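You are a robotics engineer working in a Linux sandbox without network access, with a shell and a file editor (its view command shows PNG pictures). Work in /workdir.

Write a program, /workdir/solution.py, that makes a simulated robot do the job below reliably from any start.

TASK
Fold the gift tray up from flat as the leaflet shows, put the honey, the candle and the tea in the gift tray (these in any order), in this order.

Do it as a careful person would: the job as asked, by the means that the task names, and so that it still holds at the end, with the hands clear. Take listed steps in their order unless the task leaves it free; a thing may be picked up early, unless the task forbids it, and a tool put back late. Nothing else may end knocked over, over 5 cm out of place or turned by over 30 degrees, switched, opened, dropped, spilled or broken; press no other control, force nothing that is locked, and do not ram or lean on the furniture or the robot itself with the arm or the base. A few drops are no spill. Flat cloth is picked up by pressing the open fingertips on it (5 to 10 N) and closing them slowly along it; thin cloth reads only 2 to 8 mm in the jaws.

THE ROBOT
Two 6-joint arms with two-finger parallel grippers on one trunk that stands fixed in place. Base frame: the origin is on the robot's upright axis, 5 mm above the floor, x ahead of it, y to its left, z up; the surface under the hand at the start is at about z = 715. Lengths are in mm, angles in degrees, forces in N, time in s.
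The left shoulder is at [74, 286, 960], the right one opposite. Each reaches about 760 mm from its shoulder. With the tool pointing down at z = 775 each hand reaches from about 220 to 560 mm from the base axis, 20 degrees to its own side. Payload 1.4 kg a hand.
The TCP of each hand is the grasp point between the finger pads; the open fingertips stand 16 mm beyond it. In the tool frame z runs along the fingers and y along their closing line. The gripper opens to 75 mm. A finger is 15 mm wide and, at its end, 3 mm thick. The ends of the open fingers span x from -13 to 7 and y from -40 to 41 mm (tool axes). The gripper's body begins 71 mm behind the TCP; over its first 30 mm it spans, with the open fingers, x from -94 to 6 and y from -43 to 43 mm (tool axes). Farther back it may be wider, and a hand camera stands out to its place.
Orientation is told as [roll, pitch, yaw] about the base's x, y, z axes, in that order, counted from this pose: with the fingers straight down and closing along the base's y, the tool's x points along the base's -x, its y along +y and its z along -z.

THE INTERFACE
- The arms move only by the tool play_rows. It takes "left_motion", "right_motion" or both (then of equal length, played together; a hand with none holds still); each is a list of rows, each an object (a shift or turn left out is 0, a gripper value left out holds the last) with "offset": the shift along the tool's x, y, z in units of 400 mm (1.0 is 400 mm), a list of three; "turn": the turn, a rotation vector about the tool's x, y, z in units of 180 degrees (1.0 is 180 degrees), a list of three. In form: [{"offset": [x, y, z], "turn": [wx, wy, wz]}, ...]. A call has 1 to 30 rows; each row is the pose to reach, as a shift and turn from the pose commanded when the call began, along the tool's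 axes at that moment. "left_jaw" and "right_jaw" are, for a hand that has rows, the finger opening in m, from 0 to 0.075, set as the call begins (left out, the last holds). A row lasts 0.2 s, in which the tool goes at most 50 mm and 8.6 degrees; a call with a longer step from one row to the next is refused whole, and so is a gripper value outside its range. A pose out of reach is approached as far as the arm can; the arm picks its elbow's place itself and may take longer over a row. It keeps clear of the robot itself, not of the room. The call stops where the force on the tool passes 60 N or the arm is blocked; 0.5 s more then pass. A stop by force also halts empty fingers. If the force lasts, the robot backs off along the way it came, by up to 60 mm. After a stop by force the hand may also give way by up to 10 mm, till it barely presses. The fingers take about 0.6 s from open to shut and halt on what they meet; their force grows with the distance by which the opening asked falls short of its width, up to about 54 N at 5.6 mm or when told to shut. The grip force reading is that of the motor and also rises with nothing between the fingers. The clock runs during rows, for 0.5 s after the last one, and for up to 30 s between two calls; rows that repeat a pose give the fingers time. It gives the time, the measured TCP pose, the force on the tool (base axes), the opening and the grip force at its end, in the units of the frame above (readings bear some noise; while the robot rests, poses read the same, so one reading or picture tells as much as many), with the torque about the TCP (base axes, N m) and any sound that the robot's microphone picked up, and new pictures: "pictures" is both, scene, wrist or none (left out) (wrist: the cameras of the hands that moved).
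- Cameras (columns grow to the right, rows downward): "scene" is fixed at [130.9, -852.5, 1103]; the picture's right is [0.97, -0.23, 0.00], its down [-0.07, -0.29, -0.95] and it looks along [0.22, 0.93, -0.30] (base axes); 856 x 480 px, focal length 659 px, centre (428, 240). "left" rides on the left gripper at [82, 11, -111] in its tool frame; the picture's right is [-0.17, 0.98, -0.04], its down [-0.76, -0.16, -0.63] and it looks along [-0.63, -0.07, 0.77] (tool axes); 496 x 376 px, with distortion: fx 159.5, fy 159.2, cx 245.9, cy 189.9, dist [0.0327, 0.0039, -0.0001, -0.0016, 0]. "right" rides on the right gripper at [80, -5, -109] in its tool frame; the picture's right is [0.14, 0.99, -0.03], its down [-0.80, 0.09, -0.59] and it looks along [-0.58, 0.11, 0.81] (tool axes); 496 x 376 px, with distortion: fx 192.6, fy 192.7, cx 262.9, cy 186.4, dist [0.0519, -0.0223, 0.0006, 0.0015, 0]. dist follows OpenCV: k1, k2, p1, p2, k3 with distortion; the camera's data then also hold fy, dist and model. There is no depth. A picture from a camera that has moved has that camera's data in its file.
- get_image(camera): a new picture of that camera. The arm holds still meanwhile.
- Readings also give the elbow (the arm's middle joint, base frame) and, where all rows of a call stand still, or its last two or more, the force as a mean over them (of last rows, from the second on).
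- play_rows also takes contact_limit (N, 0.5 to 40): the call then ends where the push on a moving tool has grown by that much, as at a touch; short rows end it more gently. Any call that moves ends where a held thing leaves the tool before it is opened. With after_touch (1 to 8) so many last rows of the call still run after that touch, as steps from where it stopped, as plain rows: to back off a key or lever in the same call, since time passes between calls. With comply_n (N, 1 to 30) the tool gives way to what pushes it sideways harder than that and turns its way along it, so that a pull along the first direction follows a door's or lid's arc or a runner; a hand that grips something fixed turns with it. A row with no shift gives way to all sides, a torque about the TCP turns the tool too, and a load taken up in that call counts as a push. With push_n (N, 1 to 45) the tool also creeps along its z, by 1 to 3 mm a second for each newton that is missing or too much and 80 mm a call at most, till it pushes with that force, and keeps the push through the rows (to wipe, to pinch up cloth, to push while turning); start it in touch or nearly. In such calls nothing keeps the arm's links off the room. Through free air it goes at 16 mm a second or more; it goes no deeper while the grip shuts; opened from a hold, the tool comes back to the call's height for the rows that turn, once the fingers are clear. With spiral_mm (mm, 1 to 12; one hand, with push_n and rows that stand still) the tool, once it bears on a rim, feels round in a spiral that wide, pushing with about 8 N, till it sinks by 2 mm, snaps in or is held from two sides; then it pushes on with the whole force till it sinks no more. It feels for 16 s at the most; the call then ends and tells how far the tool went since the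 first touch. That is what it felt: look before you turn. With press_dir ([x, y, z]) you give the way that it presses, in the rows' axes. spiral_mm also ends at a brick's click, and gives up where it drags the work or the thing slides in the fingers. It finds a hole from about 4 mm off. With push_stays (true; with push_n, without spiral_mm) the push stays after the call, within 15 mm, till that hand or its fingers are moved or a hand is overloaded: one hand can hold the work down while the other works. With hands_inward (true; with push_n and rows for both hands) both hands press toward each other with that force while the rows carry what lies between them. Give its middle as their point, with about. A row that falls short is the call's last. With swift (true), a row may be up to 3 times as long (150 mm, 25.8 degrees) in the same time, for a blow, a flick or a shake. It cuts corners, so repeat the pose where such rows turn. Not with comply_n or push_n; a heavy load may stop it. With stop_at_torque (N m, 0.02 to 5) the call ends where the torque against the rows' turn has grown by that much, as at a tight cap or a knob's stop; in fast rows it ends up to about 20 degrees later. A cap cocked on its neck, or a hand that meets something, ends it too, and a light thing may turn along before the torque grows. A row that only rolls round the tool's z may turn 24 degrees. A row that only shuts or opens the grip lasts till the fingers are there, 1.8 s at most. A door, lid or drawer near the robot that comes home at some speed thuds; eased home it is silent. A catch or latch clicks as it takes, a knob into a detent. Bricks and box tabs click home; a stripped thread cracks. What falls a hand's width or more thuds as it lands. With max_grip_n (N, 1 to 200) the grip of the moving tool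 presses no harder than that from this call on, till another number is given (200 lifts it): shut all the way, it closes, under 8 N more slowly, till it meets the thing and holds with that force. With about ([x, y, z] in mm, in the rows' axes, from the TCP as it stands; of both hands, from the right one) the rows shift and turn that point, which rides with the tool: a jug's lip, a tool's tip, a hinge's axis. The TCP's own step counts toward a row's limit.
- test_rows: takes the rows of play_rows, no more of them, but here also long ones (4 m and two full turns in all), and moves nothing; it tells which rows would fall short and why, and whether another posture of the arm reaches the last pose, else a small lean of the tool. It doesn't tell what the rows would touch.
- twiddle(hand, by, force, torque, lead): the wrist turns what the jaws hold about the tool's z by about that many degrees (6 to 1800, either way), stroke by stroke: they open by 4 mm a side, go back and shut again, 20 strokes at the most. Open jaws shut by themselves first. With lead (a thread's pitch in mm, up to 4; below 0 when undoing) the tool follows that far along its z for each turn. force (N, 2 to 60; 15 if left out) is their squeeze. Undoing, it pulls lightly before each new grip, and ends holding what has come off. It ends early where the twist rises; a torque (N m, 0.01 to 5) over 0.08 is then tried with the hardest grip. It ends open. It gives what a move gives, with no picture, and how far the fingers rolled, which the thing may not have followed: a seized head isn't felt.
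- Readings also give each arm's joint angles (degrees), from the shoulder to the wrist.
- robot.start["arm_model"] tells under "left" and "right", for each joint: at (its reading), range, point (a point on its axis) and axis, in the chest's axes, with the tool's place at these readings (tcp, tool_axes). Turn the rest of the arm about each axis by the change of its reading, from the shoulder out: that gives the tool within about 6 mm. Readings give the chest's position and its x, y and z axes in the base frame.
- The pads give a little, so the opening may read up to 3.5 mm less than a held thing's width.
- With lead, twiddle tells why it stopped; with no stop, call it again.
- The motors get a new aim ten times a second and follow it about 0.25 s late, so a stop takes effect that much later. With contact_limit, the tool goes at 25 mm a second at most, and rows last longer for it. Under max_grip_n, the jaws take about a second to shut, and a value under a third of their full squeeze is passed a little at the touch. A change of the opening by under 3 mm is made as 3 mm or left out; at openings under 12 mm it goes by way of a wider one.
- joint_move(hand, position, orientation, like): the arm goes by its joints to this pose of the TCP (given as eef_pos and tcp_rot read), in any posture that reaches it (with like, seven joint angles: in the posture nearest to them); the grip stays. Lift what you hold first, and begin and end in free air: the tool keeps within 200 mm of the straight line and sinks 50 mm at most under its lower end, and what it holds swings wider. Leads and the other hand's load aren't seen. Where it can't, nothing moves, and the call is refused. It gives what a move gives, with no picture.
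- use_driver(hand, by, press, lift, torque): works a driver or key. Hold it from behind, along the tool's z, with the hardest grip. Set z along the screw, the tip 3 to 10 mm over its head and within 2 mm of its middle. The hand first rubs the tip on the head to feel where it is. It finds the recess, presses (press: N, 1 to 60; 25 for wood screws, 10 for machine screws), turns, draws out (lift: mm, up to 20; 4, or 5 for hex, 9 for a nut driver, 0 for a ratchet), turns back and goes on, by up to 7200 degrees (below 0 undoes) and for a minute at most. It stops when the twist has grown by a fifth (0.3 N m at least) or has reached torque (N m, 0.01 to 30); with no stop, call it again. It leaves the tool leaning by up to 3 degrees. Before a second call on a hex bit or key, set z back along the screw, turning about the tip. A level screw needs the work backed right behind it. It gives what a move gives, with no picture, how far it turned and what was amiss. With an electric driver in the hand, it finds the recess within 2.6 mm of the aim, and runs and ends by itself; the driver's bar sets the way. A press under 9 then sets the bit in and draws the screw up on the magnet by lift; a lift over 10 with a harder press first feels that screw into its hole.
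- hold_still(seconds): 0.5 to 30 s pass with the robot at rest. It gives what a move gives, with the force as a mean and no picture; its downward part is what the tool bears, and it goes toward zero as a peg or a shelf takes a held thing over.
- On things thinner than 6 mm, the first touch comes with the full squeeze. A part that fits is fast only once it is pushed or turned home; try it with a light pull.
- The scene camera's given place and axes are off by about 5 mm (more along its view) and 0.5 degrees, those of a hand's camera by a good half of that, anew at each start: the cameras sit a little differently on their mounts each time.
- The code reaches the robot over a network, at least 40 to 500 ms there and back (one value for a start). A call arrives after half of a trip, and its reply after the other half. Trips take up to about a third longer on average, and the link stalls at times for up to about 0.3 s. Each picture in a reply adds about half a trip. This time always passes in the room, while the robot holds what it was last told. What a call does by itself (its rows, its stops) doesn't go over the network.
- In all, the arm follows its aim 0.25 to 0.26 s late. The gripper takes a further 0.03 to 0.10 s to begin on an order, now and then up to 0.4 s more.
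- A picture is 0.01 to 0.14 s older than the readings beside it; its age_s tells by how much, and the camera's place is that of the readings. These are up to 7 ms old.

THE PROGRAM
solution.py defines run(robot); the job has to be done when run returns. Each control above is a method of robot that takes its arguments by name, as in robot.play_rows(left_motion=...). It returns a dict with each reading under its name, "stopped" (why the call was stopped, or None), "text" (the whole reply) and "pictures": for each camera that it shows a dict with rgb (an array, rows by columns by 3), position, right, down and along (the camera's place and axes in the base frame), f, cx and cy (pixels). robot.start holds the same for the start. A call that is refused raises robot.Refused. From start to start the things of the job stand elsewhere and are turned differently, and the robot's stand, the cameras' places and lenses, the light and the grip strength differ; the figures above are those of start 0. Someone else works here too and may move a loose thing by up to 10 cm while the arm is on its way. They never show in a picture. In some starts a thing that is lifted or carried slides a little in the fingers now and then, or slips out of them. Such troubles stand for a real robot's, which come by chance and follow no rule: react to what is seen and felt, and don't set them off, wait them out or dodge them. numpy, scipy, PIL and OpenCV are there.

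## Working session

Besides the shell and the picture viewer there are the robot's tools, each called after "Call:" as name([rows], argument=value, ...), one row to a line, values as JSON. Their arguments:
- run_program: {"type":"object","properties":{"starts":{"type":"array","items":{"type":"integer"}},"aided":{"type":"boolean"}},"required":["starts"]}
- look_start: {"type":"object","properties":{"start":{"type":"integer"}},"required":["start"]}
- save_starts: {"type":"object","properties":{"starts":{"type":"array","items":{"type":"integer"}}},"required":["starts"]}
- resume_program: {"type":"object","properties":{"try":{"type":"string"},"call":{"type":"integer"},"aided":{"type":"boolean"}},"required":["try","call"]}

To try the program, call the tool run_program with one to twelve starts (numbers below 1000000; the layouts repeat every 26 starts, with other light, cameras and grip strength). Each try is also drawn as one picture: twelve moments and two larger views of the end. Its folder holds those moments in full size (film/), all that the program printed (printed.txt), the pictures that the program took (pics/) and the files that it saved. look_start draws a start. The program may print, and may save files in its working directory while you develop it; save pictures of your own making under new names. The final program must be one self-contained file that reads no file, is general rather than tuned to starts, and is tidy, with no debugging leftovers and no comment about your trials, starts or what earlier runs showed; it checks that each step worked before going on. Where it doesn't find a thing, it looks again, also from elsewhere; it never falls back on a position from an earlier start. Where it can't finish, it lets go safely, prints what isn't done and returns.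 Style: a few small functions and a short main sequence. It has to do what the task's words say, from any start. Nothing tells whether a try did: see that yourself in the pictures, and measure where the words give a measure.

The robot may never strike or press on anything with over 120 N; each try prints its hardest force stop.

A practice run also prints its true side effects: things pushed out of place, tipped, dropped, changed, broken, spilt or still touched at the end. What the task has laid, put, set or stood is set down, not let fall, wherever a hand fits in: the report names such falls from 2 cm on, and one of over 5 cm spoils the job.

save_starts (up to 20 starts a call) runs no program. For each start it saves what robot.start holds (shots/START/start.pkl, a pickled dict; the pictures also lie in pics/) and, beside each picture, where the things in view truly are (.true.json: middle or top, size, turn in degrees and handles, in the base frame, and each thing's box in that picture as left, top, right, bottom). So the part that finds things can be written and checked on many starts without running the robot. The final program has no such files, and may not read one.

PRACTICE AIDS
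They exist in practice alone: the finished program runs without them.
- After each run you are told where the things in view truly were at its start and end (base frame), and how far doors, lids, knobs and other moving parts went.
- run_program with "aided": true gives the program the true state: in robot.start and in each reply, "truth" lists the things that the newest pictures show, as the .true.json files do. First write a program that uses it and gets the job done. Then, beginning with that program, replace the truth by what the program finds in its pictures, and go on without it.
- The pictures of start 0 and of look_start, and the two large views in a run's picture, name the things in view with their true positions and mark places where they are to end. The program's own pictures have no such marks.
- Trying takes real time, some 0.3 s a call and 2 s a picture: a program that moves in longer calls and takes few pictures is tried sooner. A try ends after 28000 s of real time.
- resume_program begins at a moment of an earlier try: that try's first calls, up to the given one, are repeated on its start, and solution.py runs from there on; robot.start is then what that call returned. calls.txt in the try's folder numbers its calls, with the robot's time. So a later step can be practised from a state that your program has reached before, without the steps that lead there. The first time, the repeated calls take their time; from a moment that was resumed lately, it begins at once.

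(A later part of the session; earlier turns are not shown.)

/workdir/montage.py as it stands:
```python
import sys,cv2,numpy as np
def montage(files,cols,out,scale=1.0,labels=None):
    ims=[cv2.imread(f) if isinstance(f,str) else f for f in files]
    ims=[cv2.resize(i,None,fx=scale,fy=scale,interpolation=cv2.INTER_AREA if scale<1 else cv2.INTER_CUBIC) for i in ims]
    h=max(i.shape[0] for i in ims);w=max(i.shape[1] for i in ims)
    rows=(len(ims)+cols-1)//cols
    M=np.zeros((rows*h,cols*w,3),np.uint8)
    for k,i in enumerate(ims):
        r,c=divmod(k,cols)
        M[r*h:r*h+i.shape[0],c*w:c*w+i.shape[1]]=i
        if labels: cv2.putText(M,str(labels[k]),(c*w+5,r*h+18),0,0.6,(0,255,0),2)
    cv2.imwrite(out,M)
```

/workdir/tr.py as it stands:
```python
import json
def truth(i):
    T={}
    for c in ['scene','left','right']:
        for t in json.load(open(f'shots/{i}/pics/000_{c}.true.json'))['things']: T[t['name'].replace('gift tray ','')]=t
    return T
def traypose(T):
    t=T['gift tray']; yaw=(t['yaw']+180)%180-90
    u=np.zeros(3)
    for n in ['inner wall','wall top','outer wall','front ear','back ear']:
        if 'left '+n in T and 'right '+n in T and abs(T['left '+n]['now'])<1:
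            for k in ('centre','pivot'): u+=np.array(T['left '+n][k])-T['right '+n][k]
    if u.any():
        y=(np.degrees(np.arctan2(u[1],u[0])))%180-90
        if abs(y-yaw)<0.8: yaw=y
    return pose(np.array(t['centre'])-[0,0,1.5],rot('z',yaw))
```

```bash
cd /workdir && cat src/6_strokes.py src/3_model.py src/debug.py
```

```text
# ---------------------------------------------------------------- strokes

def astride(H, x, y, z, roll, width, heading, tilt):
    """The hand closing across the crease H, its inner fingertip at (x, y, z), rolled inwards about the crease."""
    return H @ pose((x, y, z), (0, roll, 0)) @ hand((-width / 2, 0, abs(tilt) / 10), heading, (0, tilt))


def land(T, width, force, height=90, aside=(0, 0, 0)):
    """Come down on T, from a little aside, and bear on it."""
    above = pose(aside) @ T
    return [Key(raised(above, height), width), Key(raised(above, 40), width, rest=0, speed=80),
            Key(raised(above, 9), width, rest=0, speed=80), Key(raised(T, 7), width, exact=True),
            Key(raised(T, -2), width, speed=25), Key(raised(T, -2), width, -force * UP, rest=2)]


def hold_stroke(spot, tray):
    """Bear on the base at one end and brace it against the hand that works at the other."""
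    keys = land(tray.T @ spot, 0, 32)
    return keys + [Key(keys[-1].T, 0, keys[-1].push[:3] - 3 * np.sign(spot[1, 3]) * tray.T[:3, 1])]


def drag_stroke(route, spot, heading, tilt, tray):
    """Bear on the base and drag the tray along the route; this shifts it but cannot turn it."""
    grip, way = hand((0, spot, 3), heading, (tilt, 0)), (route[-1] - tray.T)[:3, 3]
    slide = [Key(T @ grip, 0, 1.8 * way / norm(way) - 7 * UP, rest=0) for T in route]
    return land(tray.T @ grip, 0, 6) + slide + [Key(slide[-1].T, rest=3), Key(raised(slide[-1].T, 90), speed=100)]


def wall_stroke(name, spot, heading, tilt, roll, tray):
    """Pin the base with one finger, press the wall's edge with the other and roll the wall up with the hand."""
    H, angle, length = tray.hinge(name), tray.angles[name], 53.5
    out, up = length * cos(angle), length * sin(angle)
    inset, force = min(50, (69.5 if angle < 12 else 72) - out), 30
    shut = dict(jaw=max(13, inset * cos(roll) + 3 - inset * sin(roll) * np.tan(np.radians(75 - roll))), grip=12)

    def at(a, width, z=-0.5):
        return astride(H, inset, spot, z, a, width, heading, tilt)

    def pinned(a, width, share=1, **how):
        """share moves the load from the outer finger (-1) to the inner one (1)."""
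        moment = force * width * cos(a) / 2 - np.interp(width, (20, 70), (250, 60))
        return Key(at(a, width), width, np.r_[-force * UP, H[:3, 1] * share * moment], speed=18, **how)

    def span(a):
        rise = np.clip((up + inset * sin(a)) / length, 0, 0.75)
        return min(out + inset, length * np.sqrt(1 - rise ** 2) + inset * cos(a))

    keys = land(at(-3, 75, 1.5), 75, force, 80, H[:3, 0] * (angle >= 12) * min(0, 62 - out - inset))
    keys += [pinned(-3, 68, -0.2), pinned(-3, 68, 0.7)] if angle < 12 else []
    keys += [pinned(-3, span(0), 0.7, rest=3, **shut)]
    keys += [pinned(a, span(a), rest=8 * (a == roll), **shut) for a in range(0, roll + 1, 8)]
    keys += [Key(at(a, 75), 75, -10 * UP, rest=a == 0) for a in (roll, roll / 2, 0)]
    return keys + [Key(keys[-1].T, 75), Key(raised(keys[-1].T, 80), 75, speed=100)]


def crease_stroke(name, spot, heading, tilt, roll, tray):
    """Press a wall far over with one finger, till the other meets the base, so that it springs back to upright."""
    H, span = tray.hinge(name), 13.5 / sin(roll)

    def key(angle, radius, lean=roll, width=span, force=0, height=0, **how):
        x, _, z = apply(pose(turn=(0, angle, 0)), (-radius, 0, -1.5)) + apply(pose(turn=(0, lean, 0)), (width, 0, 0))
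        push = 3.5 * bool(force) * H[:3, 0] - force * UP
        return Key(astride(H, x, spot, z + height, lean, width, heading, tilt), width, push, **how)

    come = [key(40, 50, 0, 65, height=58), key(40, 50, 0, 65), key(80, 35, 12)]
    press = [key(105, 36, force=1), key(118, 39, force=4), key(130, 40, force=8), key(142, 40, force=15),
             key(155, 40, force=32, rest=20, speed=18), key(150, 40, force=8), key(120, 38)]
    return come + press + come[::-1]


def grip_stroke(name, route, spot, heading, tilt, tray):
    """Take a standing wall by its faces and move the tray along the route with it."""
    def at(T, angle, radius=37):
        wall = T @ PANELS[name].hinge @ pose(turn=(0, angle, 0))
        return wall @ pose((-radius, spot, 0), (0, -90, 0)) @ hand((0, 0, 0), heading, (0, tilt))

    angle, shut = min(90, tray.angles[name] + 5), dict(jaw=0, grip=18)
    first, last = at(tray.T, angle), at(route[-1], angle)
    keys = [Key(at(tray.T, angle, 100), 45), Key(first, 45, exact=True), Key(first, 3, rest=3, **shut)]
    keys += [Key(at(T, angle), 3, rest=0, **shut) for T in route] + [Key(last, 3, **shut)]
    return keys + [Key(last, 50), Key(raised(last, -8), 30), Key(raised(last, 32), 30), Key(raised(last, 32), rest=2)]


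def ear_stroke(name, heading, swivel, lean, tray):
    """Sweep an ear far round its crease with the shut fingers, so that it springs back to square."""
    H, angle, up = tray.hinge(name), tray.angles[name], np.sign(PANELS[name].corners[0, 1])
    low = fingers(0)[fingers(0)[:, 2] > -30]

    def at(a, off=0):
        s = (a + 25) / 181
        T = tray.T @ hand((0, 0, 0), heading + up * swivel * s, lean + 12 * s * (H[:3, 2] @ tray.T[:3, :2]))
        E = H @ pose(turn=(0, a, 0))
        bulge = (low[:, :3] @ T[:3, :3].T @ E[:3, 2] + low[:, 3]).max()
        T[:3, 3] = apply(E, (-48, up * np.interp(a, (0, 65, 90, 150), (12, 26, 24, 14)), -1.5 - off - bulge))
        return T

    keys = [Key(raised(at(angle, 10), 70)), Key(at(angle, 10))]
    keys += [Key(at(a), rest=10 * (a == 156)) for a in np.linspace(angle, 156, 9)]
    return keys + [Key(at(115), rest=0), Key(at(78)), Key(raised(at(78), 65))]


def nudge_stroke(outer, spot, heading, tilt, roll, tray):
    """Slide the shut fingers along the table against the far edge of a flat end flap and curl it up by friction."""
    H, flat = tray.hinge(outer), tray.bent(dict.fromkeys(family(outer), 0))

    def at(a, off=0, z=0):
        E = flat.bent(dict(zip(family(outer), a * np.array([0.2, 0.4, 0.4])))).frame(family(outer)[-1])
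        edge = apply(inv(H) @ E, (-52.2 - off, 0, 0))
        return astride(H, edge[0], spot, edge[2] + z, min(roll, 24 - a / 2.5), 5, heading, tilt)

    keys = [Key(at(0, 7, 90)), Key(at(0, 7, 45), rest=0), Key(at(0, 7, 6), exact=True),
            Key(at(0, 7, -2), push=-3 * UP, speed=25), Key(at(0, 0, -2), push=H[:3, :3] @ (10, 0, -3), rest=2)]
    keys += [Key(at(a), push=(H @ pose(turn=(0, a, 0)))[:3, :3] @ (8, 0, 0.8 + a / 30), rest=7 * (a == 84), speed=40)
             for a in range(12, 85, 12)]
    return keys + [Key(at(84, 25)), Key(at(0, 30, 110), rest=3)]


def end_stroke(outer, heading, tilt, lean, tray):
    """Scoop a lifted end flap up and over the ears, tuck it down inside and squeeze it till its tabs snap in."""
    def key(x, z, roll, width, force=0, **how):
        push = H[:3, :3] @ (-x, 0, -z) * force / np.hypot(x, z)  # towards the crease
        return Key(astride(H, x, 0, z, roll, width, heading, tilt), width, push, grip=25, exact=(x, z) == (edge - 15, 4), **how)

    H, edge = tray.hinge(outer), -110 if tray.angles[outer] < 35 else -95
    scoop = [(x, z, -lean, 0) for x, z in ((edge - 15, 85), (edge - 15, 45), (edge - 15, 4), (edge + 12, 4), (-82, 26))]
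    lift = [(-60, 12, -lean, 0, 2.5), (-52, 28, -lean, 0, 2.5), (-38, 48, -28, 15, 1.5), (-24, 63, -28, 45), (-10, 75, -28, 45)]
    tuck = [(8, 78, -28, 45), (24, 70, -24, 45), (33, 56, -20, 45), (37, 40, -12, 46), (36, 20, 0, 42), (25, 12, 0, 28), (27, 10, 16, 39)]
    squeeze = [(23, 11, 16, 34), (18, 12, 8, 25), (10, 13, 0, 12), (9, 12, 8, 15), (9, 12, 14, 20), (9, 12, 20, 24)]
    leave = [(16, 14, 10, 40), (18, 14, 0, 35), (18, 90, 0, 35)]
    return [key(*k) for k in scoop + lift + tuck] + [key(*k, jaw=0, rest=2) for k in squeeze] + [key(*k) for k in leave]


# ---------------------------------------------------------------- plans: lists of (clearance, arm, stroke)

TILTS = (0, 10, -10, 20, -20)
SPOTS = (0, 35, -35, 70, -70)


def plan_wall(bench, name, tray):
    variants = product(bench.arms, SPOTS, (90, -90), TILTS[:1 if tray.angles[name] < 5 else 5], (40, 32))
    options = [(abs(spot) / 600 + abs(tilt) / 50 - roll / 30, arm, partial(wall_stroke, name, spot, heading, tilt, roll))
               for arm, spot, heading, tilt, roll in variants]
    return [bench.choose(options, tray, family(name))]


def with_holder(bench, arm, options, tray, skip, swing=()):
    """Have the other arm hold the base down at its own end, as upright as the working arm and the balls swing let it."""
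    def swept(choice):
        return np.vstack([choice[1].balls(key.T, key.width) for key in choice[2](tray)])

    holder = bench.other(arm)
    places = product(((0, 0), (0, -12), (20, -24), (-25, 0)), ((62, 0), (62, 12), (55, 24)), range(-60, 61, 30))
    holds = [hand((x, y * holder.side, 3 + np.hypot(back, lean) / 7), heading, (back, lean * holder.side))
             for (x, back), (y, lean), heading in places]
    upright = [(2 * norm(T[:2, 2]) - 0.6 * holder.bears_on(tray.T @ T), holder, partial(hold_stroke, T)) for T in holds]
    remote = [(apply(T, (-45, 0, -180)) @ (0.3, -holder.side, 0) / 300, holder, partial(hold_stroke, T)) for T in holds]
    job = bench.choose(options, tray, skip, swept(bench.choose(remote, tray))[-51:])
    return [bench.choose(upright, tray, (), np.vstack([swept(job), *swing])), job]


def plan_crease(bench, name, tray):
    def plan(arm):
        own = arm.side * PANELS[name].hinge[1, 1]
        options = [(spot / 300 + abs(tilt) / 50 - roll / 60, arm, partial(crease_stroke, name, own * spot, heading, tilt, roll))
                   for spot, heading, tilt, roll in product((45, 65, 85), (90, -90), TILTS, (22, 16))]
        return with_holder(bench, arm, options, tray, family(name), swing)

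    edge = np.linspace((-53.5, -100, 0), (-53.5, 100, 0), 21)
    swing = [(*p, -8) for a in range(95, 156, 12) for p in apply(tray.bent({name: a}).frame(name), edge)]
    return max(map(plan, bench.arms), key=ease)


def plan_ear(bench, name, tray):
    end, wall, _ = name.split()
    arm, sense = bench.arms[end == "right"], np.sign(PANELS[name].corners[0, 1])
    leans = [(0, 0)] + [(size, way) for size in (12, 24) for way in range(0, 360, 45)]
    options = []
    for heading, swivel, (size, way) in product(arm.side * np.arange(0, 136, 15), (0, 45), leans):
        angles = np.array([0, 30, 156, 156])
        askew = heading + sense * (swivel * angles / 156 - angles) - (0 if wall == "front" else 180)
        leading = np.maximum(0, cos(askew) - 0.15).sum()  # the fingers' sloping side should trail
        options.append((size / 100 + swivel / 600 + leading / 4, arm,
                        partial(ear_stroke, name, heading, swivel, size * np.array([cos(way), sin(way)]))))
    return with_holder(bench, arm, options, tray, [name])


def plan_nudge(bench, outer, tray):
    arm = bench.arms["right" in outer]
    options = [(abs(spot) / 200 + abs(tilt) / 25 - roll / 20, arm, partial(nudge_stroke, outer, spot, heading, tilt, roll))
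               for spot, heading, tilt, roll in product((0, 10, -10), (90, -90), TILTS, (8, 0))]
    return with_holder(bench, arm, options, tray, family(outer))


def plan_end(bench, outer, tray):
    arm = bench.arms["right" in outer]
    options = [(abs(tilt) / 50 - lean / 40, arm, partial(end_stroke, outer, heading, tilt, lean))
               for heading, tilt, lean in product((90, -90), TILTS, (42, 35, 28))]
    return with_holder(bench, arm, options, tray, [name for name in PANELS if arm.name in name])


def plan_move(bench, route, tray):
    """Move the tray by a standing wall, or else by dragging it."""
    if tray.standing():
        options = [(abs(spot) / 600 + abs(tilt) / 70, arm, partial(grip_stroke, wall, route, spot, heading, tilt))
                   for wall, arm, spot, heading, tilt in product(tray.standing(), bench.arms, SPOTS, (90, -90), TILTS)]
        return [bench.choose(options, tray, PANELS)]
    options = [(abs(spot) / 200 + abs(tilt) / 60, arm, partial(drag_stroke, route, spot, heading, tilt))
               for arm, spot, heading, tilt in product(bench.arms, (0, 40, -40), range(-90, 91, 30), (0, -15, -30))]
    return [bench.choose(options, tray)]


def ease(plan):
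    return min(clearance for clearance, _, _ in plan)


def awkwardness(T):
    """How far a pose of the tray is from the one that both arms reach best."""
    return norm(((T[0, 3] - 385) / 40, T[1, 3] / 150, bearing(T[:3, 0]) / 14))


def routes(bench):
    """Ways to unlike poses on which the tray touches nothing and stays on the table, the handiest first."""
    tray = bench.tray
    rim, body = (apply(inv(tray.T), tray.rim(names)) for names in (PANELS, WALLS))

    def room(T):
        balls = np.c_[apply(T, rim), np.zeros(len(rim))]
        on_table = (apply(T, body) @ bench.brink[:3]).min() + bench.brink[3]
        return np.array([thing.gap(balls) for thing in bench.things.values()] + [on_table + 18])

    needed = np.minimum(room(tray.T) - 2, 18)
    moves = sorted(product((-15, 0, 15), (-20, 0, 20), (-6, 0, 6) if tray.standing() else (0,)), key=np.count_nonzero)
    found, seen = [((0, 0, 0), [tray.T])], {(0, 0, 0)}
    for (x, y, a), route in found:
        for cell in [(x + dx, y + dy, a + da) for dx, dy, da in moves]:
            if cell not in seen and abs(cell[0]) <= 135 and abs(cell[1]) <= 180 and abs(cell[2]) <= 54:
                seen.add(cell)
                T = pose((*cell[:2], 0)) @ tray.T @ pose(turn=(0, 0, cell[2]))
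                if (room(T) >= needed).all():
                    found.append((cell, route + [T]))
    given = []
    for cell, route in sorted(found, key=lambda f: awkwardness(f[1][-1]) + norm(f[0][:2]) / 150):
        if all((np.abs(np.subtract(cell, other)) > (20, 25, 7)).any() for other in given):
            given.append(cell)
            yield route


# ---------------------------------------------------------------- the things

def crease(angle, reach, z=0):
    """A hinge's frame: y along the crease, the panel lying towards -x."""
    return pose(turn=(0, 0, angle)) @ pose((-reach, 0, z))


class Panel:
    """A piece of the blank: the panel it hangs on, its hinge, its outline and which of its edges are cut."""

    def __init__(self, parent, hinge, outline, cuts):
        self.parent, self.hinge = parent, hinge
        self.corners = np.array([(x, y, z) for x, y in outline for z in (-1.5, 1.5)])
        self.cuts = []
        for i in cuts:
            face = self.corners[2 * i:2 * i + 4]
            normal = np.cross(face[2] - face[0], UP)
            self.cuts.append((face, normal * np.sign(normal @ (face[0] - self.corners.mean(0)))))


def blank():
    """The panels round the base; the tray's x points to the back wall and its y to the left end."""
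    def strip(length, near, far):
        return [(0, near), (-length, far), (-length, -far), (0, -near)]

    ear = np.array([(0, 51.8), (-38, 48.8), (-63.4, 35.5), (-63.4, 5), (0, 2)])
    panels = {wall: Panel(None, crease(angle, 66.5, 1.5), strip(53.5, 100, 100), [1]) for wall, angle in zip(WALLS, (0, 180))}
    for end, s in ENDS.items():
        panels[end + " front ear"] = Panel("front wall", crease(-90 * s, 100), ear * (1, -s), [0, 1, 2])
        panels[end + " back ear"] = Panel("back wall", crease(90 * s, 100), ear * (1, s), [0, 1, 2])
        panels[end + " outer"] = Panel(None, crease(-90 * s, 103.3, 1.5), strip(53, 67.5, 67.5), [0, 2])
        panels[end + " top"] = Panel(end + " outer", crease(0, 53), strip(6.9, 64, 64), [])
        panels[end + " inner"] = Panel(end + " top", crease(0, 6.9), strip(52.2, 64, 61.5), [0, 1, 2])
    return panels


WALLS = ("front wall", "back wall")
ENDS = {"left": 1, "right": -1}
PANELS = blank()
BASE = np.array(list(product((-66.5, 66.5), (-103.3, 103.3), (3,))))
SLOT = np.array(list(product((21, 49), (95, 99.5), (3,))))
HALF_HEART = np.array([(x, y, 3) for x, y in [(13.5, 0), (18.1, 5.4), (20.3, 10), (20.4, 16), (16.5, 23.7),
                                              (11.6, 26.9), (5.9, 27.9), (-2, 25.3), (-10.4, 18.4), (-28.3, 0)]])


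def family(name):
    """A panel and all that hang on it."""
    return [name] + [m for n, panel in PANELS.items() if panel.parent == name for m in family(n)]


class Solid:
    """A box about the origin of T; radius rounds it out sideways, so that a thin one is a cylinder."""

    def __init__(self, T, half, radius=0):
        self.T, self.half, self.radius = T, np.array(half, float), radius

    def moved(self, T):
        return Solid(T, self.half, self.radius)

    def footing(self):
        """The level frame under its middle; its y axis is level however it lies."""
        return pose((*self.T[:2, 3], self.corners()[:, 2].min()), (0, 0, bearing(self.T[:3, 1]) - 90))

    def postures(self, footing):
        """The ways it may lie there, upright first."""
        turned = [self.moved(pose(turn=turn)) for turn in ((0, 0, 0), (0, 90, 0))]
        turned += [] if self.radius else [Solid(np.eye(4), self.half[[0, 2, 1]])]
        return [solid.moved(footing @ inv(solid.footing()) @ solid.T) for solid in turned]

    def gap(self, balls):
        def outside(d):
            return norm(np.maximum(d, 0), axis=1) + np.minimum(d.max(1), 0)

        d = np.abs((balls[:, :3] - self.T[:3, 3]) @ self.T[:3, :3]) - self.half
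        return (outside(np.c_[outside(d[:, :2]) - self.radius, d[:, 2]]) - balls[:, 3]).min()

    def corners(self):
        angles = np.arange(9, 360, 18)
        ring = np.c_[cos(angles), sin(angles), 0 * angles]
        ring = ring * self.radius + np.sign(ring) * self.half
        return apply(self.T, np.vstack([ring + UP * self.half, ring - UP * self.half]))


def box_round(T, points):
    return Solid(T @ pose((points.min(0) + points.max(0)) / 2), np.ptp(points, axis=0) / 2)


TRUNK = Solid(pose((-14, 0, 812)), (186, 425, 33))


class Tray:
    """The pose of the base and the angle of each crease. facing tells which way round the printed heart lies."""

    def __init__(self, T, angles=None, facing=1):
        self.T, self.angles, self.facing = T, angles or dict.fromkeys(PANELS, 0.0), facing

    def moved(self, T):
        return Tray(T, dict(self.angles), self.facing)

    def bent(self, angles):
        return Tray(self.T, {**self.angles, **angles}, self.facing)

    def standing(self):
        return [wall for wall in WALLS if self.angles[wall] > 52]

    def hinge(self, name):
        return self.frame(PANELS[name].parent) @ PANELS[name].hinge

    def frame(self, name):
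        return self.T if name is None else self.hinge(name) @ pose(turn=(0, self.angles[name], 0))

    def rim(self, names=PANELS):
        """Points along the edges of the named panels."""
        return np.vstack([apply(self.frame(n), np.vstack(np.linspace(PANELS[n].corners[:-2:2], PANELS[n].corners[2::2], 9)))
                          for n in names])

    def solids(self, skip=(), above=8):
        frames = [(self.frame(name), panel.corners) for name, panel in PANELS.items() if name not in skip]
        return [box_round(T, P) for T, P in frames if apply(T, P)[:, 2].max() > self.T[2, 3] + above]

    def shapes(self, eye):
        """(convex patch, how red it is) as seen from eye, from the lowest to the highest."""
        shapes = [(BASE, 1)] + [(HALF_HEART * (self.facing, s, 1), 0) for s in (1, -1)]
        shapes += [(SLOT * (a, b, 1), 0.3) for a, b in product((1, -1), repeat=2)]
        shapes = [(apply(self.T, P), value) for P, value in shapes]
        frames = [(self.frame(name), panel) for name, panel in PANELS.items()]
        for T, panel in sorted(frames, key=lambda f: apply(f[0], f[1].corners)[:, 2].max()):
            shapes.append((apply(T, panel.corners), 1))
            seen_from = (eye - T[:3, 3]) @ T[:3, :3]
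            shapes += [(apply(T, face), 0) for face, normal in panel.cuts if normal @ (seen_from - face[0]) > 0]
        return shapes



LOG = open('log.txt', 'w'); OUT = print
def print(*a, **k): OUT(*a, **k, file=LOG, flush=True)
class Spy:
    def __init__(s, robot):
        s.robot = robot; s.start = robot.start; s.Refused = robot.Refused; s.n = 0; s.truth = {}; s.note(robot.start)
    def note(s, r):
        s.truth.update({t['name'].replace('gift tray ', ''): t for t in r.get('truth') or []}); s.last = r; s.time = r.get('time', getattr(s, 'time', 0))
        for line in r.get('text', '').split('\n'):
            if not line.startswith(('time', 'left_', 'right_', 'chest', 'taken', 'left joints', 'right joints', 'stops so far')): print('#%d TEXT' % s.n, line)
    def __getattr__(s, name):
        def call(**kw):
            s.n += 1; r = getattr(s.robot, name)(**kw); s.note(r); return r
        return call
def wrap(name, after=None, before=None, owner=None):
    f = getattr(owner, name) if owner else globals()[name]
    def g(*a, **k):
        x = before(*a, **k) if before else None; r = None
        try:
            r = f(*a, **k); return r
        finally:
            if after: after(r, x, *a, **k)
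    setattr(owner, name, g) if owner else globals().__setitem__(name, g)
RECORD = []
def on_view(r, x, b, camera, picture=None, near=None, load=None):
    p = b.robot.last['pictures'][camera]; cv2.imwrite('v%04d.png' % b.robot.n, np.ascontiguousarray(p['rgb'][..., ::-1]))
    RECORD.append(dict(n=b.robot.n, camera=camera, picture={k: v for k, v in p.items() if k != 'rgb'}, state=freeze(b), truth=dict(b.robot.truth), load=load and vars(load), by=[f.name for f in traceback.extract_stack()[-6:] if f.name not in ('g', 'on_view')]))
def on_track(r, x, b, arm, worked=None, load=None):
    T = b.robot.truth; RECORD[-1]['worked'] = worked
    if not T: return print('#%d track' % b.robot.n, P(b.tray.T), ' '.join('%s=%d' % (short(n), a) for n, a in b.tray.angles.items() if a))
    print('#%d track' % b.robot.n, tray_report(b.tray, T)); t = true_tray(T); t.T = GAUGE @ t.T
    if HELP and (distance(t.T, b.tray.T) > 10 or max(abs(t.angles[n] - b.tray.angles[n]) for n in PANELS if 'top' not in n and 'inner' not in n) > 12): print('#%d BAD' % b.robot.n); b.tray = t
def on_survey(r, x, b):
    T = b.robot.truth
    for a in b.arms: print('error', a.error)
    if T:
        print('#%d survey' % b.robot.n, tray_report(b.tray, T), b.tray.facing * true_tray(T).facing)
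        GAUGE[:3, 3] = (b.tray.T - true_tray(T).T)[:3, 3]
        for n in GRIPS:
            if n in b.things: print('  ', item_report(b.things[n], T, n))
def on_refit(r, x, b, view, name):
    RECORD[-1]['item'] = name; print('#%d refit' % b.robot.n, name in b.things, item_report({**b.things, **b.astray}[name], b.robot.truth, name))
def on_round(r, x, b):
    for n in x: print('#%d found' % b.robot.n, n in b.things and item_report(b.things[n], b.robot.truth, n), n in b.things and b.things[n].T[2, 2])
def on_perform(b, plan, worked=None):
    print('#%d t%d PLAN' % (b.robot.n, b.robot.time), ' + '.join('%.1f %s %s %s' % (c, a.name[0], s.func.__name__, [x for x in s.args if np.size(x) < 4]) for c, a, s in plan))
DATA = []
def on_play(r, x, arm, track, jaw=None, grip=None):
    DATA.append(dict(n=arm.robot.n, side=arm.side, q=arm.q, cmd=inverse(arm.side, arm.sent), goal=arm.goal, motor=arm.motor, push=arm.push, sense=arm.sense, F=arm.reply.get(arm.name + '_mean force', arm.reply[arm.name + '_force']), M=arm.reply[arm.name + '_torque'], J=arm.reply[arm.name + '_joint angles'], w=arm.width, tray=BENCH[0].tray.T))
    W = inv(BENCH[0].tray.T); p, g = (W @ arm.here())[:3, 3], (W @ arm.target())[:3, 3]; T = arm.robot.truth
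    print('   .%d' % arm.robot.n, arm.name[0], p.round().astype(int), 'err', (p - g).round().astype(int), 'F', (W[:3, :3] @ arm.reply[arm.name + '_force']).round().astype(int), 'w', arm.width, 'g', arm.reply[arm.name + '_gripper_force'],
          P(true_tray(T).T) + (' z%d tilt%d ' % (dz, T['gift tray']['tilt']) if abs(dz := (GAUGE @ true_tray(T).T - BENCH[0].tray.T)[2, 3]) > 4 or T['gift tray']['tilt'] > 1 else ' ') + ' '.join('%s=%d' % (short(n), a) for n, a in true_tray(T).angles.items() if abs(a) > 1) + ''.join(' %s=%s' % (n[0].upper(), ','.join('%d' % round(v) for v in [*apply(W @ GAUGE, T[n]['centre']) - (0, 0, T[n]['size'][2] / 2), T[n]['tilt']])) for n in GRIPS if n in T and min(BENCH[0].tabs.values()) > 1) if 'gift tray' in T else '')
STEPS = []
def on_step(b, *a):
    STEPS.append((a[-1], round(b.tray.angles.get(a[-1], 0) / 8)))
    if HELP and a[-1] != 'pack' and STEPS.count(STEPS[-1]) > 3 + 2 * ('outer' in a[-1]): raise RuntimeError('stuck')
    pickle.dump((freeze(b), b.robot.n, b.robot.truth), open('s%d.pkl' % b.robot.n, 'wb')); print('#%d t%d STEP' % (b.robot.n, b.robot.time), a[-1])
wrap('view', on_view, owner=Bench); wrap('track', on_track); wrap('survey', on_survey); wrap('refit', on_refit); wrap('perform', before=on_perform); wrap('play', on_play, owner=Arm)
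wrap('work', before=on_step); wrap('pack_next', before=lambda b: on_step(b, 'pack')); wrap('round_up', on_round, lambda b: list(b.astray))
wrap('calibrate', lambda r, x, b, s: print('cal %d rms %.2f' % (len(s), r)))
BENCH = []; wrap('__init__', lambda r, x, b, robot: BENCH.append(b), owner=Bench)
main = run
def run(robot):
    spy = Spy(robot); t0 = time.process_time()
    try:
        if RESUME:
            d, spy.n, truth = pickle.load(open('/workdir/runs/%s.pkl' % RESUME, 'rb')); spy.truth = {**truth, **spy.truth}
            def init(b, robot):
                vars(b).update(vars(thaw(robot, d))); BENCH.append(b)
                for a in b.arms: a.note(robot.start)
            Bench.__init__ = init
        experiment(Bench(spy)) if 'experiment' in globals() else main(spy)
    except Exception:
        print(traceback.format_exc())
    pickle.dump(RECORD, open('record.pkl', 'wb')); pickle.dump(DATA, open('data.pkl', 'wb')); print('END calls', spy.n, 'time', spy.time, 'cpu %d' % (time.process_time() - t0))
    OUT(''.join([l[:150].rstrip() + '\n' for l in open('log.txt') if l.startswith(('Trying', 'Done', 'Not done', 'END')) or 'BAD' in l or 'Error' in l][-8:]))
```

```bash
cd /workdir && cat src/1_geometry.py src/9_main.py; cat ed.py; cat exp.py; cat lg.sh le.sh ls.sh; cat c9.py; cat e2.py
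```

```text
"""Fold the gift tray up from flat, then stand the honey, the candle and the tea in it.

Lengths are in mm, angles in degrees and forces in N. A pose is a 4 x 4 matrix in the base frame.
"""
from contextlib import suppress
from functools import partial
from itertools import islice, product

import cv2
import numpy as np
from numpy.linalg import inv, norm
from scipy.optimize import least_squares
from scipy.spatial.distance import cdist
from scipy.spatial.transform import Rotation


class Setback(Exception):
    """A step did not go as planned: look again and try it anew."""


class GivenUp(Exception):
    """A step has failed too often."""


# ---------------------------------------------------------------- geometry

UP = np.array([0.0, 0.0, 1.0])
FINGERS_DOWN = np.diag([-1.0, 1.0, -1.0])


def sin(angle):
    return np.sin(np.radians(angle))


def cos(angle):
    return np.cos(np.radians(angle))


def bearing(v):
    return np.degrees(np.arctan2(v[1], v[0]))


def pose(shift=(0, 0, 0), turn=(0, 0, 0)):
    """The pose with this origin and this rotation vector."""
    T = np.eye(4)
    T[:3, :3], T[:3, 3] = cv2.Rodrigues(np.radians(np.array(turn, float)))[0], shift
    return T


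def twist(x):
    return pose(x[:3], x[3:6])


def rotvec(T):
    return np.degrees(Rotation.from_matrix(T[:3, :3]).as_rotvec())


def apply(T, points):
    return np.asarray(points, float) @ T[:3, :3].T + T[:3, 3]


def raised(T, height):
    return pose((0, 0, height)) @ T


def distance(A, B):
    return norm(A[:3, 3] - B[:3, 3])


def blend(A, B, s):
    step = inv(A) @ B
    return A @ pose(s * step[:3, 3], s * rotvec(step))


def steps(A, B, mm, degrees):
    return max(1, int(np.ceil(max(distance(A, B) / mm, norm(rotvec(inv(A) @ B)) / degrees))))


def hand(tip, heading, lean=(0, 0)):
    """Fingers down at tip, their sloping side towards heading, the wrist leaning by (x, y) degrees."""
    T = pose(tip, (-lean[1], lean[0], 0)) @ pose(turn=(0, 0, heading))
    T[:3, :3] = T[:3, :3] @ FINGERS_DOWN
    return T


# ---------------------------------------------------------------- the job

def withdraw(bench):
    """Take both hands clear of the work."""
    for arm in sorted(bench.arms, key=lambda arm: arm.push.any()) * 2:
        with suppress(Setback, bench.robot.Refused):
            bench.recover()
            bench.park(arm)


def run(robot):
    bench = Bench(robot)
    try:
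        repeat(bench, partial(survey, bench), lambda: bench.brink is not None, 3, "find the tray and the three items")
        fold_tray(bench)
        pack(bench)
        print("Done: the tray is folded and the honey, the candle and the tea stand in it.")
    except GivenUp as step:
        print("Not done: could not %s; the steps after it are left undone." % step)
    withdraw(bench)
def sub(f, old, new, count=1):
    f='/workdir/src/'+f; s=open(f).read()
    assert old in s, (f, old[:60])
    open(f,'w').write(s.replace(old,new) if count==0 else s.replace(old,new,count))
def cut(f, start, end, new):
    f='/workdir/src/'+f; s=open(f).read(); a=s.index(start); b=s.index(end,a) if end else len(s)
    open(f,'w').write(s[:a]+new+s[b:])

def experiment(b):
    for e in ENDS: work(b, plan_nudge, e + ' outer')
# usage: lg.sh run from to  (prints log lines between call numbers, dropping unchanged angles)
python3 - "$@" <<'P'
import sys,glob,re
f=sorted(glob.glob('/workdir/runs/%s*/log.txt'%sys.argv[1].replace('.','_start')))[0]; a,b=int(sys.argv[2]),int(sys.argv[3]); last={}; n=0
for l in open(f):
    if 'stops so far' in l: continue
    l=l.rstrip().replace('np.int64','').replace('np.float64','').replace('array',''); m=re.match(r'\s*[.#](\d+)',l)
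    if m: n=int(m.group(1))
    if l.startswith('   .'):
        def r(m):
            k,v=m.groups(); same=last.get(k)==v; last[k]=v; return '' if same else m.group(0)
        l=re.sub(r' ([A-Z]+)=([-,\d]+)',r,l)
    elif ' track ' in l: l=re.sub(r' [A-Z]+=-?\d+[+-][0-3]\b','',l)
    if a<=n<=b: print(re.sub(r' +',' ',l).replace('[ ','[')[:190])
P
sh lg.sh "$@" | grep -E "[LR][OTI]=|PLAN|TEXT|BAD|Trying|Done|END" | grep -v track | sed -E 's/ g [0-9.]+//; s/ \([-0-9,]+\)//; s/ w ([0-9]+)\.[0-9]/ w\1/; s/ err / /; s/_stroke//g; s/ [lr] \[/ [/' | cut -c1-130
sh lg.sh "$@" | grep -v "^ \." | grep -v STEP | awk '/PLAN/{print; n=0; next} / track /{ if ($0 ~ /[A-Z]=/) print; next} {print}' | sed -E 's/ tilt0//; s/_stroke//g; s/np.float64//; s/array//' | cut -c1-140
exec(open('env2.py').read())
out=pickle.load(open('starts.pkl','rb'))
Bench.recover=lambda s:None
def item(t,n):
    h=np.array(t['size'])/2; T=pose(t['centre'],(0,0,t['yaw']))
    return Solid(T,h) if n=='tea' else Solid(T,(0,0,h[2]),h[0])
def P(T): return '(%d,%d,%d)'%(T[0,3],T[1,3],bearing(T[:3,0]))
def perform(b,plan,name=None):
    if name is None:
        s=plan[0][2]; goal=s.args[1 if s.func is grip_stroke else 0][-1]; print(s.func.__name__[0]+'>'+P(goal),'%.1f'%ease(plan) if ease(plan)<.9 else '',end=' '); b.tray=b.tray.moved(goal); return
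    e=ease(plan); s=plan[-1][2]; f=s.func; a=b.tray.angles
    if e<0.4: print(''.join(w[0] for w in name.split())+f.__name__[0]+':%.1f'%e,end=' ')
    if f is wall_stroke: a[name]={0:24,24:40,40:72}[a[name]]
    if f is ear_stroke: a[name]=83; a[PANELS[name].parent]-=2
    if f is crease_stroke: a[name]=89; a.update(dict.fromkeys(family(name)[1:],-25))
    if f is nudge_stroke: a[family(name)[1]]=30
    if f is end_stroke: a.update(dict.fromkeys(family(name),90)); b.arms[0].clicks+=2
for i in eval(sys.argv[1]):
    t0=time.time(); b=Bench(Fake(shot(i))); b.robot.Refused=Setback; T=truth(i); b.tray=Tray(traypose(T)); b.things={n:item(T[n],n) for n in GRIPS}; b.things['leaflet']=out[i][2]
    ahead = level(b.things["leaflet"].T)[:3, 0]; on_table = np.vstack([b.tray.rim()] + [thing.corners() for thing in b.things.values()]); b.brink = np.r_[ahead, -(on_table @ ahead).min()]
    print(i,P(b.tray.T),end=' '); fold_tray(b)
    for _ in GRIPS if len(sys.argv)>2 else ():
        name = max((name for name in GRIPS if not in_tray(b, name)), key=lambda name: plan_pick(b, name)[0])
        c,arm,s=plan_pick(b,name); held=s(b.tray)[-1]; b.things.pop(name); c2,_,s2=plan_put(b,arm,held); b.things[name]=held.load.moved(s2(b.tray)[3].T@held.load.T)
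        min(c,c2)<.5 and print('|',name[0],arm.name[0],'%.1f/%.1f'%(c,c2),s.args[3],end=' ')
    print('%ds'%(time.time()-t0),flush=True)
exec(open('env2.py').read())
for arg in sys.argv[1:]:
  run,n,end=arg.split(':'); name=end+' outer'
  d,_,T=pickle.load(open(rundir(run)+'/s%s.pkl'%n,'rb')); b=thaw(None,d); arm=b.arms['right' in name]; o=b.other(arm)
  print(arg,P(b.tray.T),{k:P(t.T) for k,t in b.things.items()},b.things['leaflet'].half)
  for heading,tilt,lean in product((90*arm.side,),(-20,0,20),(42,28)):
        keys=end_stroke(name,heading,tilt,lean,b.tray); r=[]
        for k in keys:
            b.why=[9,-5]; c=b.clearance(arm,[k],b.tray,[n for n in PANELS if arm.name in n],o.balls(rest_pose(o),0)); r.append((c,int(np.argmin(b.why))))
        i=min(range(len(r)),key=lambda i:r[i][0]); k=keys[i]; B=arm.balls(k.T,k.width)
        what=(['-','joint','trunk','table','rival']+list(b.things)+['panel'])[r[i][1]]
        ball=int(np.argmin([b.things[what].gap(x[None]) for x in B])) if what in b.things else int(np.argmin([min(s.gap(x[None]) for s in b.tray.solids([n for n in PANELS if arm.name in n])) for x in B])) if what=='panel' else arm.posture(k.T)
        print('  ',heading,tilt,lean,'%.1f'%r[i][0],'key',i,what,ball)
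```

```bash
cd /workdir && cat src/5_look.py && sh lg.sh 064.2 255 275 && cat env2.py
```

```text
# ---------------------------------------------------------------- looking

# Where the left hand looks at the blank from, to learn its errors: x, y, height, heading and lean; the right one mirrors it.
STATIONS = [(0, 150, 190, 0, 0, 0), (-20, 230, 150, 50, 0, 10), (40, 110, 115, 0, -15, 25), (-30, 140, 115, -45, 0, -15),
            (-20, 110, 115, -90, 25, 0), (30, 50, 115, -90, -30, 10), (20, 60, 110, -10, 0, 0)]
ERROR_SPREAD = np.r_[[3] * 6, 3, 3, 3, 1, 1, 1, 2.5, 2.5, 6, 0.4, 0.4, 0.4]
ROUGH = (40, 40, 25, 5, 5, 15)
JAR, CARTON = Solid(np.eye(4), (0, 0, 33), 23), Solid(np.eye(4), (27.5, 20, 37.5))


def sight_blank(bench, view, reach, swivel):
    """The flat blank as this view alone places it, or None."""
    evidence = bench.tray_evidence(view)
    tray = fit_tray(evidence, seek_tray(evidence, bench.tray, reach, swivel), ROUGH, {}, (8, 4, 2))
    tray = best_tray(evidence, [Tray(tray.T, facing=facing) for facing in (1, -1)], 2)
    tray = fit_tray(evidence, tray, ROUGH, {}, (1,))
    fits = tray_misfit(evidence, tray) < 0.06 and view.shows(tray.rim()).mean() > 0.2
    return tray if fits else None


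def calibrate(bench, sights):
    """Solve for both arms' errors and the blank's pose from (arm, joints, view, blank as seen)."""
    def errors(x, arm):
        return x[:18] if arm is bench.arms[0] else x[18:36]

    def placed(x):
        return pose(x[36:39], (0, 0, x[39]))

    def miss(x):
        misses = [view.pixels(apply(inv(arm.eye(q, errors(x, arm))) @ placed(x), P)) - uv for arm, q, view, P, uv in marks]
        return np.r_[x[:36] * 2 / np.tile(ERROR_SPREAD, 2), np.vstack(misses).ravel()]

    marks, rim = [], Tray(np.eye(4)).rim()[::9]
    for arm, q, view, seen in sights:
        P = rim[view.shows(apply(view.T @ seen, rim)) > 0.5]
        marks.append((arm, q, view, P, view.pixels(apply(seen, P))))
    guess = np.r_[bench.arms[0].error, bench.arms[1].error, bench.tray.T[:3, 3], bearing(bench.tray.T[:3, 0])]
    result = least_squares(miss, guess, max_nfev=12)
    for arm in bench.arms:
        arm.error = errors(result.x, arm)
    bench.tray = bench.tray.moved(placed(result.x))
    for _, _, view, seen in sights:
        view.T = bench.tray.T @ inv(seen)
    return np.sqrt(np.mean(result.fun ** 2))


def find_blank(bench):
    """Find the blank and the leaflet roughly, from the first pictures or else from higher up."""
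    for camera, spot in [("left", None), ("scene", None), ("right", None), ("left", 100), ("right", -100)]:
        if spot:
            arm = bench.arms[camera == "right"]
            bench.park(bench.other(arm))
            bench.hover(arm, (340, spot, 720), 220)
        view = bench.view(camera)
        tray = sight_blank(bench, view, 210, 60)
        if tray:
            bench.tray = tray.moved(level(tray.T))
            view.T = bench.tray.T @ inv(tray.T) @ view.T
            view.sort_colours(bench.tops())
            bench.things["leaflet"] = find_leaflet([view, bench.view("scene")], bench.tray)
            return
    raise Setback("the flat tray is not in sight")


def survey(bench):
    """Look at the blank from all stations: this gives the arms' errors and where everything stands."""
    bench.things.clear()
    find_blank(bench)
    sights, facings = [], []
    for arm in bench.arms:
        bench.park(bench.other(arm))
        for x, y, height, heading, *lean in STATIONS:
            bench.hover(arm, bench.tray.T[:3, 3] + (x, y * arm.side, 0), height, heading * arm.side, np.multiply(lean, (1, arm.side)))
            view = bench.view(arm.name)
            tray = sight_blank(bench, view, 30, 0)
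            if tray:
                sights.append((arm, arm.q, view, inv(view.T) @ tray.T))
                facings.append(tray.facing)
                calibrate(bench, sights)
        if sum(sight[0] is arm for sight in sights) < 4 or calibrate(bench, sights) > 3:
            raise Setback("the views of the flat tray do not agree")
    bench.tray.facing = 1 if sum(facings) > 0 else -1
    views = [sight[2] for sight in sights] + [bench.view("scene")]
    bench.things["leaflet"] = find_leaflet(views, bench.tray)
    for name, model in (("tea", CARTON), ("candle", JAR), ("honey", JAR)):
        bench.things[name] = search(bench, model, views, True)
    stout_first = sorted((bench.things["honey"], bench.things["candle"]), key=lambda item: item.half[2] / item.radius)
    bench.things["honey"], bench.things["candle"] = stout_first
    ahead = level(bench.things["leaflet"].T)[:3, 0]
    on_table = np.vstack([bench.tray.rim()] + [thing.corners() for thing in bench.things.values()])
    bench.brink = np.r_[ahead, -(on_table @ ahead).min()]


def search(bench, model, views, new):
    """Find an item in these views, looking from more places as long as it is missing."""
    for x, y, heading in ((330, 330, 20), (330, -330, -20), (480, -280, 0), (480, 280, 0), (400, 0, 0), (400, 0, -50)):
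        item = find_item(views, model, list(bench.things.values()), bench.tray, new)
        if item:
            return item
        arm = bench.arms[y < 0]
        bench.park(bench.other(arm))
        bench.hover(arm, np.array([x, y, bench.tray.T[2, 3]]), 200, heading)
        views.append(bench.view(arm.name))
    raise Setback("an item is not in sight")


def track(bench, arm, worked=None, load=None):
    """Refit the tray to what the hand's camera sees now; worked names a panel that has been moved."""
    evidence = bench.tray_evidence(bench.view(arm.name, load=load))
    for reach in (0, 30, 120):
        tray = seek_tray(evidence, bench.tray, reach, reach // 4)
        for _ in range(2 if worked else 0):
            tray = fit_tray(evidence, seek_creases(evidence, tray, worked), (15, 15, 1, 0.3, 0.3, 6), {}, (4,))
        creases = {name: 8 if worked and name in family(worked) else 3 for name, angle in tray.angles.items() if angle % 90}
        tray = fit_tray(evidence, tray, (15, 15, 1.5, 0.5, 0.5, 6), creases, (4, 2, 1))
        if tray_misfit(evidence, tray) < 0.08 + 0.08 * bool(bench.astray and not load):
            bench.tray = tray.moved(level(tray.T)).bent({n: max(0, tray.angles[n]) for n in PANELS if "ear" not in n})
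            return
    raise Setback("the tray does not look as expected")


def inspect(bench, arm, worked=None):
    """Look at the tray from above, over the panel that has been worked on, and from higher up if need be."""
    tray = bench.tray
    spot = apply(inv(tray.T), tray.hinge(worked)[:3, 3]) * (0.5, 0.8, 0) if worked else (0, 30 * arm.side, 0)
    for height, turn in ((130, 0), (180, 30), (180, -30)):
        bench.hover(arm, apply(tray.T, spot), height, bearing(tray.T[:3, 0]) + turn)
        with suppress(Setback):
            return track(bench, arm, worked)
        bench.park(bench.other(arm))
    raise Setback("the tray does not look as expected")


 .255 r [0 -62 1] err [0 0 -1] F [0 1 -1] w 0.0 g 42.1 (384,-11,-1)
 .256 r [2 -62 94] err [1 0 2] F [-2 0 -2] w 0.0 g 42.3 (384,-11,-1)
 .257 r [-26 -62 94] err [-1 0 -1] F [3 2 0] w 0.0 g 41.6 (384,-11,-1)
#258 track (384,-11,-1) d[2.7 1.6 -0.2] 0.9 tilt0
 .259 r [-26 -62 94] err [-1 1 -1] F [1 0 1] w 0.0 g 42.6 (384,-11,-1)
 .260 r [-30 -62 10] err [-5 0 -2] F [-1 -1 2] w 0.0 g 42.1 (384,-11,-1)
 .261 r [-26 -63 11] err [-1 0 0] F [-2 -1 1] w 0.0 g 42.2 (384,-11,-1)
 .262 r [-28 -63 2] err [-3 -1 -1] F [-1 1 3] w 0.0 g 41.9 (384,-11,-1)
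 .263 r [-28 -63 3] err [-3 -1 1] F [-1 -1 37] w 0.0 g 42.6 (384,-11,-1)
 .264 r [-29 -62 3] err [-3 0 1] F [-1 -4 37] w 0.0 g 42.2 (384,-11,-1)
 .265 l [100 137 81] err [-2 0 -2] F [-4 1 1] w 0.0 g 42.2 (384,-11,-1)
#266 track (384,-11,-1) d[-3. 0.7 -0.7] 0.7 tilt0
 .267 l [105 135 80] err [-1 0 -2] F [2 0 2] w 0.0 g 42.3 (384,-11,-1)
#268 TEXT the left forearm leant on something, up to 10 N
 .268 l [106 135 11] err [0 -1 0] F [0 1 1] w 0.0 g 42.3 (384,-11,-1)
 .269 l [40 60 15] err [-2 2 -1] F [-3 3 2] w 0.0 g 42.1 (384,-11,-1) BW=86 LBE=147
 .270 l [21 119 27] err [-1 2 -1] F [0 0 -2] w 0.0 g 42.4 (384,-11,-1) BW=83 LBE=81
 .271 l [21 118 93] err [-1 1 -1] F [0 0 -1] w 0.0 g 42.4 (384,-11,-1)
 .272 l [31 81 127] err [-2 1 -3] F [-3 3 -1] w 0.0 g 42.6 (384,-11,-1)
#273 track (384,-11,-1) d[-0.7 1.2 -0.2] 1.1 tilt0
#273 t586 STEP right front ear
#273 t586 PLAN 1.0 l hold_stroke [] + 0.9 r ear_stroke ['right front ear', (-75), 45, ([0., 0.])]
 .274 r [-24 -62 3] err [-2 0 0] F [0 -1 -2] w 0.0 g 42.2 (384,-11,-1)
 .275 r [-21 -61 94] err [1 1 1] F [1 0 -2] w 0.0 g 42.5 (384,-11,-1)
import glob, json, pickle, sys, time, os
for f in sorted(glob.glob('/workdir/src/[1-8]_*.py')): exec(compile(open(f).read(), f, 'exec'))
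np.set_printoptions(precision=1, suppress=True, linewidth=220)
from montage import montage
def rot(a,d): return np.eye(3)['xyz'.index(a)]*d
exec(open('tr.py').read())
def shot(i): return pickle.load(open(f'shots/{i}/start.pkl','rb'))
class Fake:
    def __init__(s, start): s.start = start
def overlay(view, picture, shapes):
    im = cv2.undistort(np.ascontiguousarray(picture['rgb'][..., ::-1]), view.K, np.float64(picture.get('dist', [0]*5)))
    for S, c in shapes:
        m = S if isinstance(S, np.ndarray) else view.draw(S)
        cv2.drawContours(im, cv2.findContours(np.uint8(m > .5), cv2.RETR_LIST, 1)[0], -1, c, 1)
    return im
def colours(v): return np.uint8(np.clip(np.dstack([v.bright, v.green + v.yellow + .3*v.bright, v.red + v.yellow + .3*v.bright]), 0, 1) * 255 * (1 - .6 * v.hidden[..., None]) + 30 * v.hidden[..., None])
exec(open('/workdir/src/state.py').read())
class Replay:
    def __init__(s, picture): s.picture = picture; s.Refused = Setback
    def get_image(s, camera): return {'pictures': {camera: s.picture}}
def rundir(run): return sorted(glob.glob('/workdir/runs/%s*' % run.replace('.','_start')))[0]
def records(run):
    d = rundir(run); R = pickle.load(open(d + '/record.pkl', 'rb'))
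    for r in R: r['dir'] = d
    return {r['n']: r for r in R}
def revive(r):
    p = dict(r['picture'], rgb=cv2.imread(r['dir'] + '/v%04d.png' % r['n'])[..., ::-1].copy())
    b = thaw(Replay(p), r['state']); return b, b.arms[r['camera'] == 'right'], p
def drawn(b, v, p, extra=()):
    return overlay(v, p, [(v.hidden, (255, 0, 0)), (b.tray.shapes(v.T[:3, 3]), (0, 255, 0))] + [([(t.corners(), 1)], (0, 255, 255)) for t in b.things.values()] + list(extra))
```

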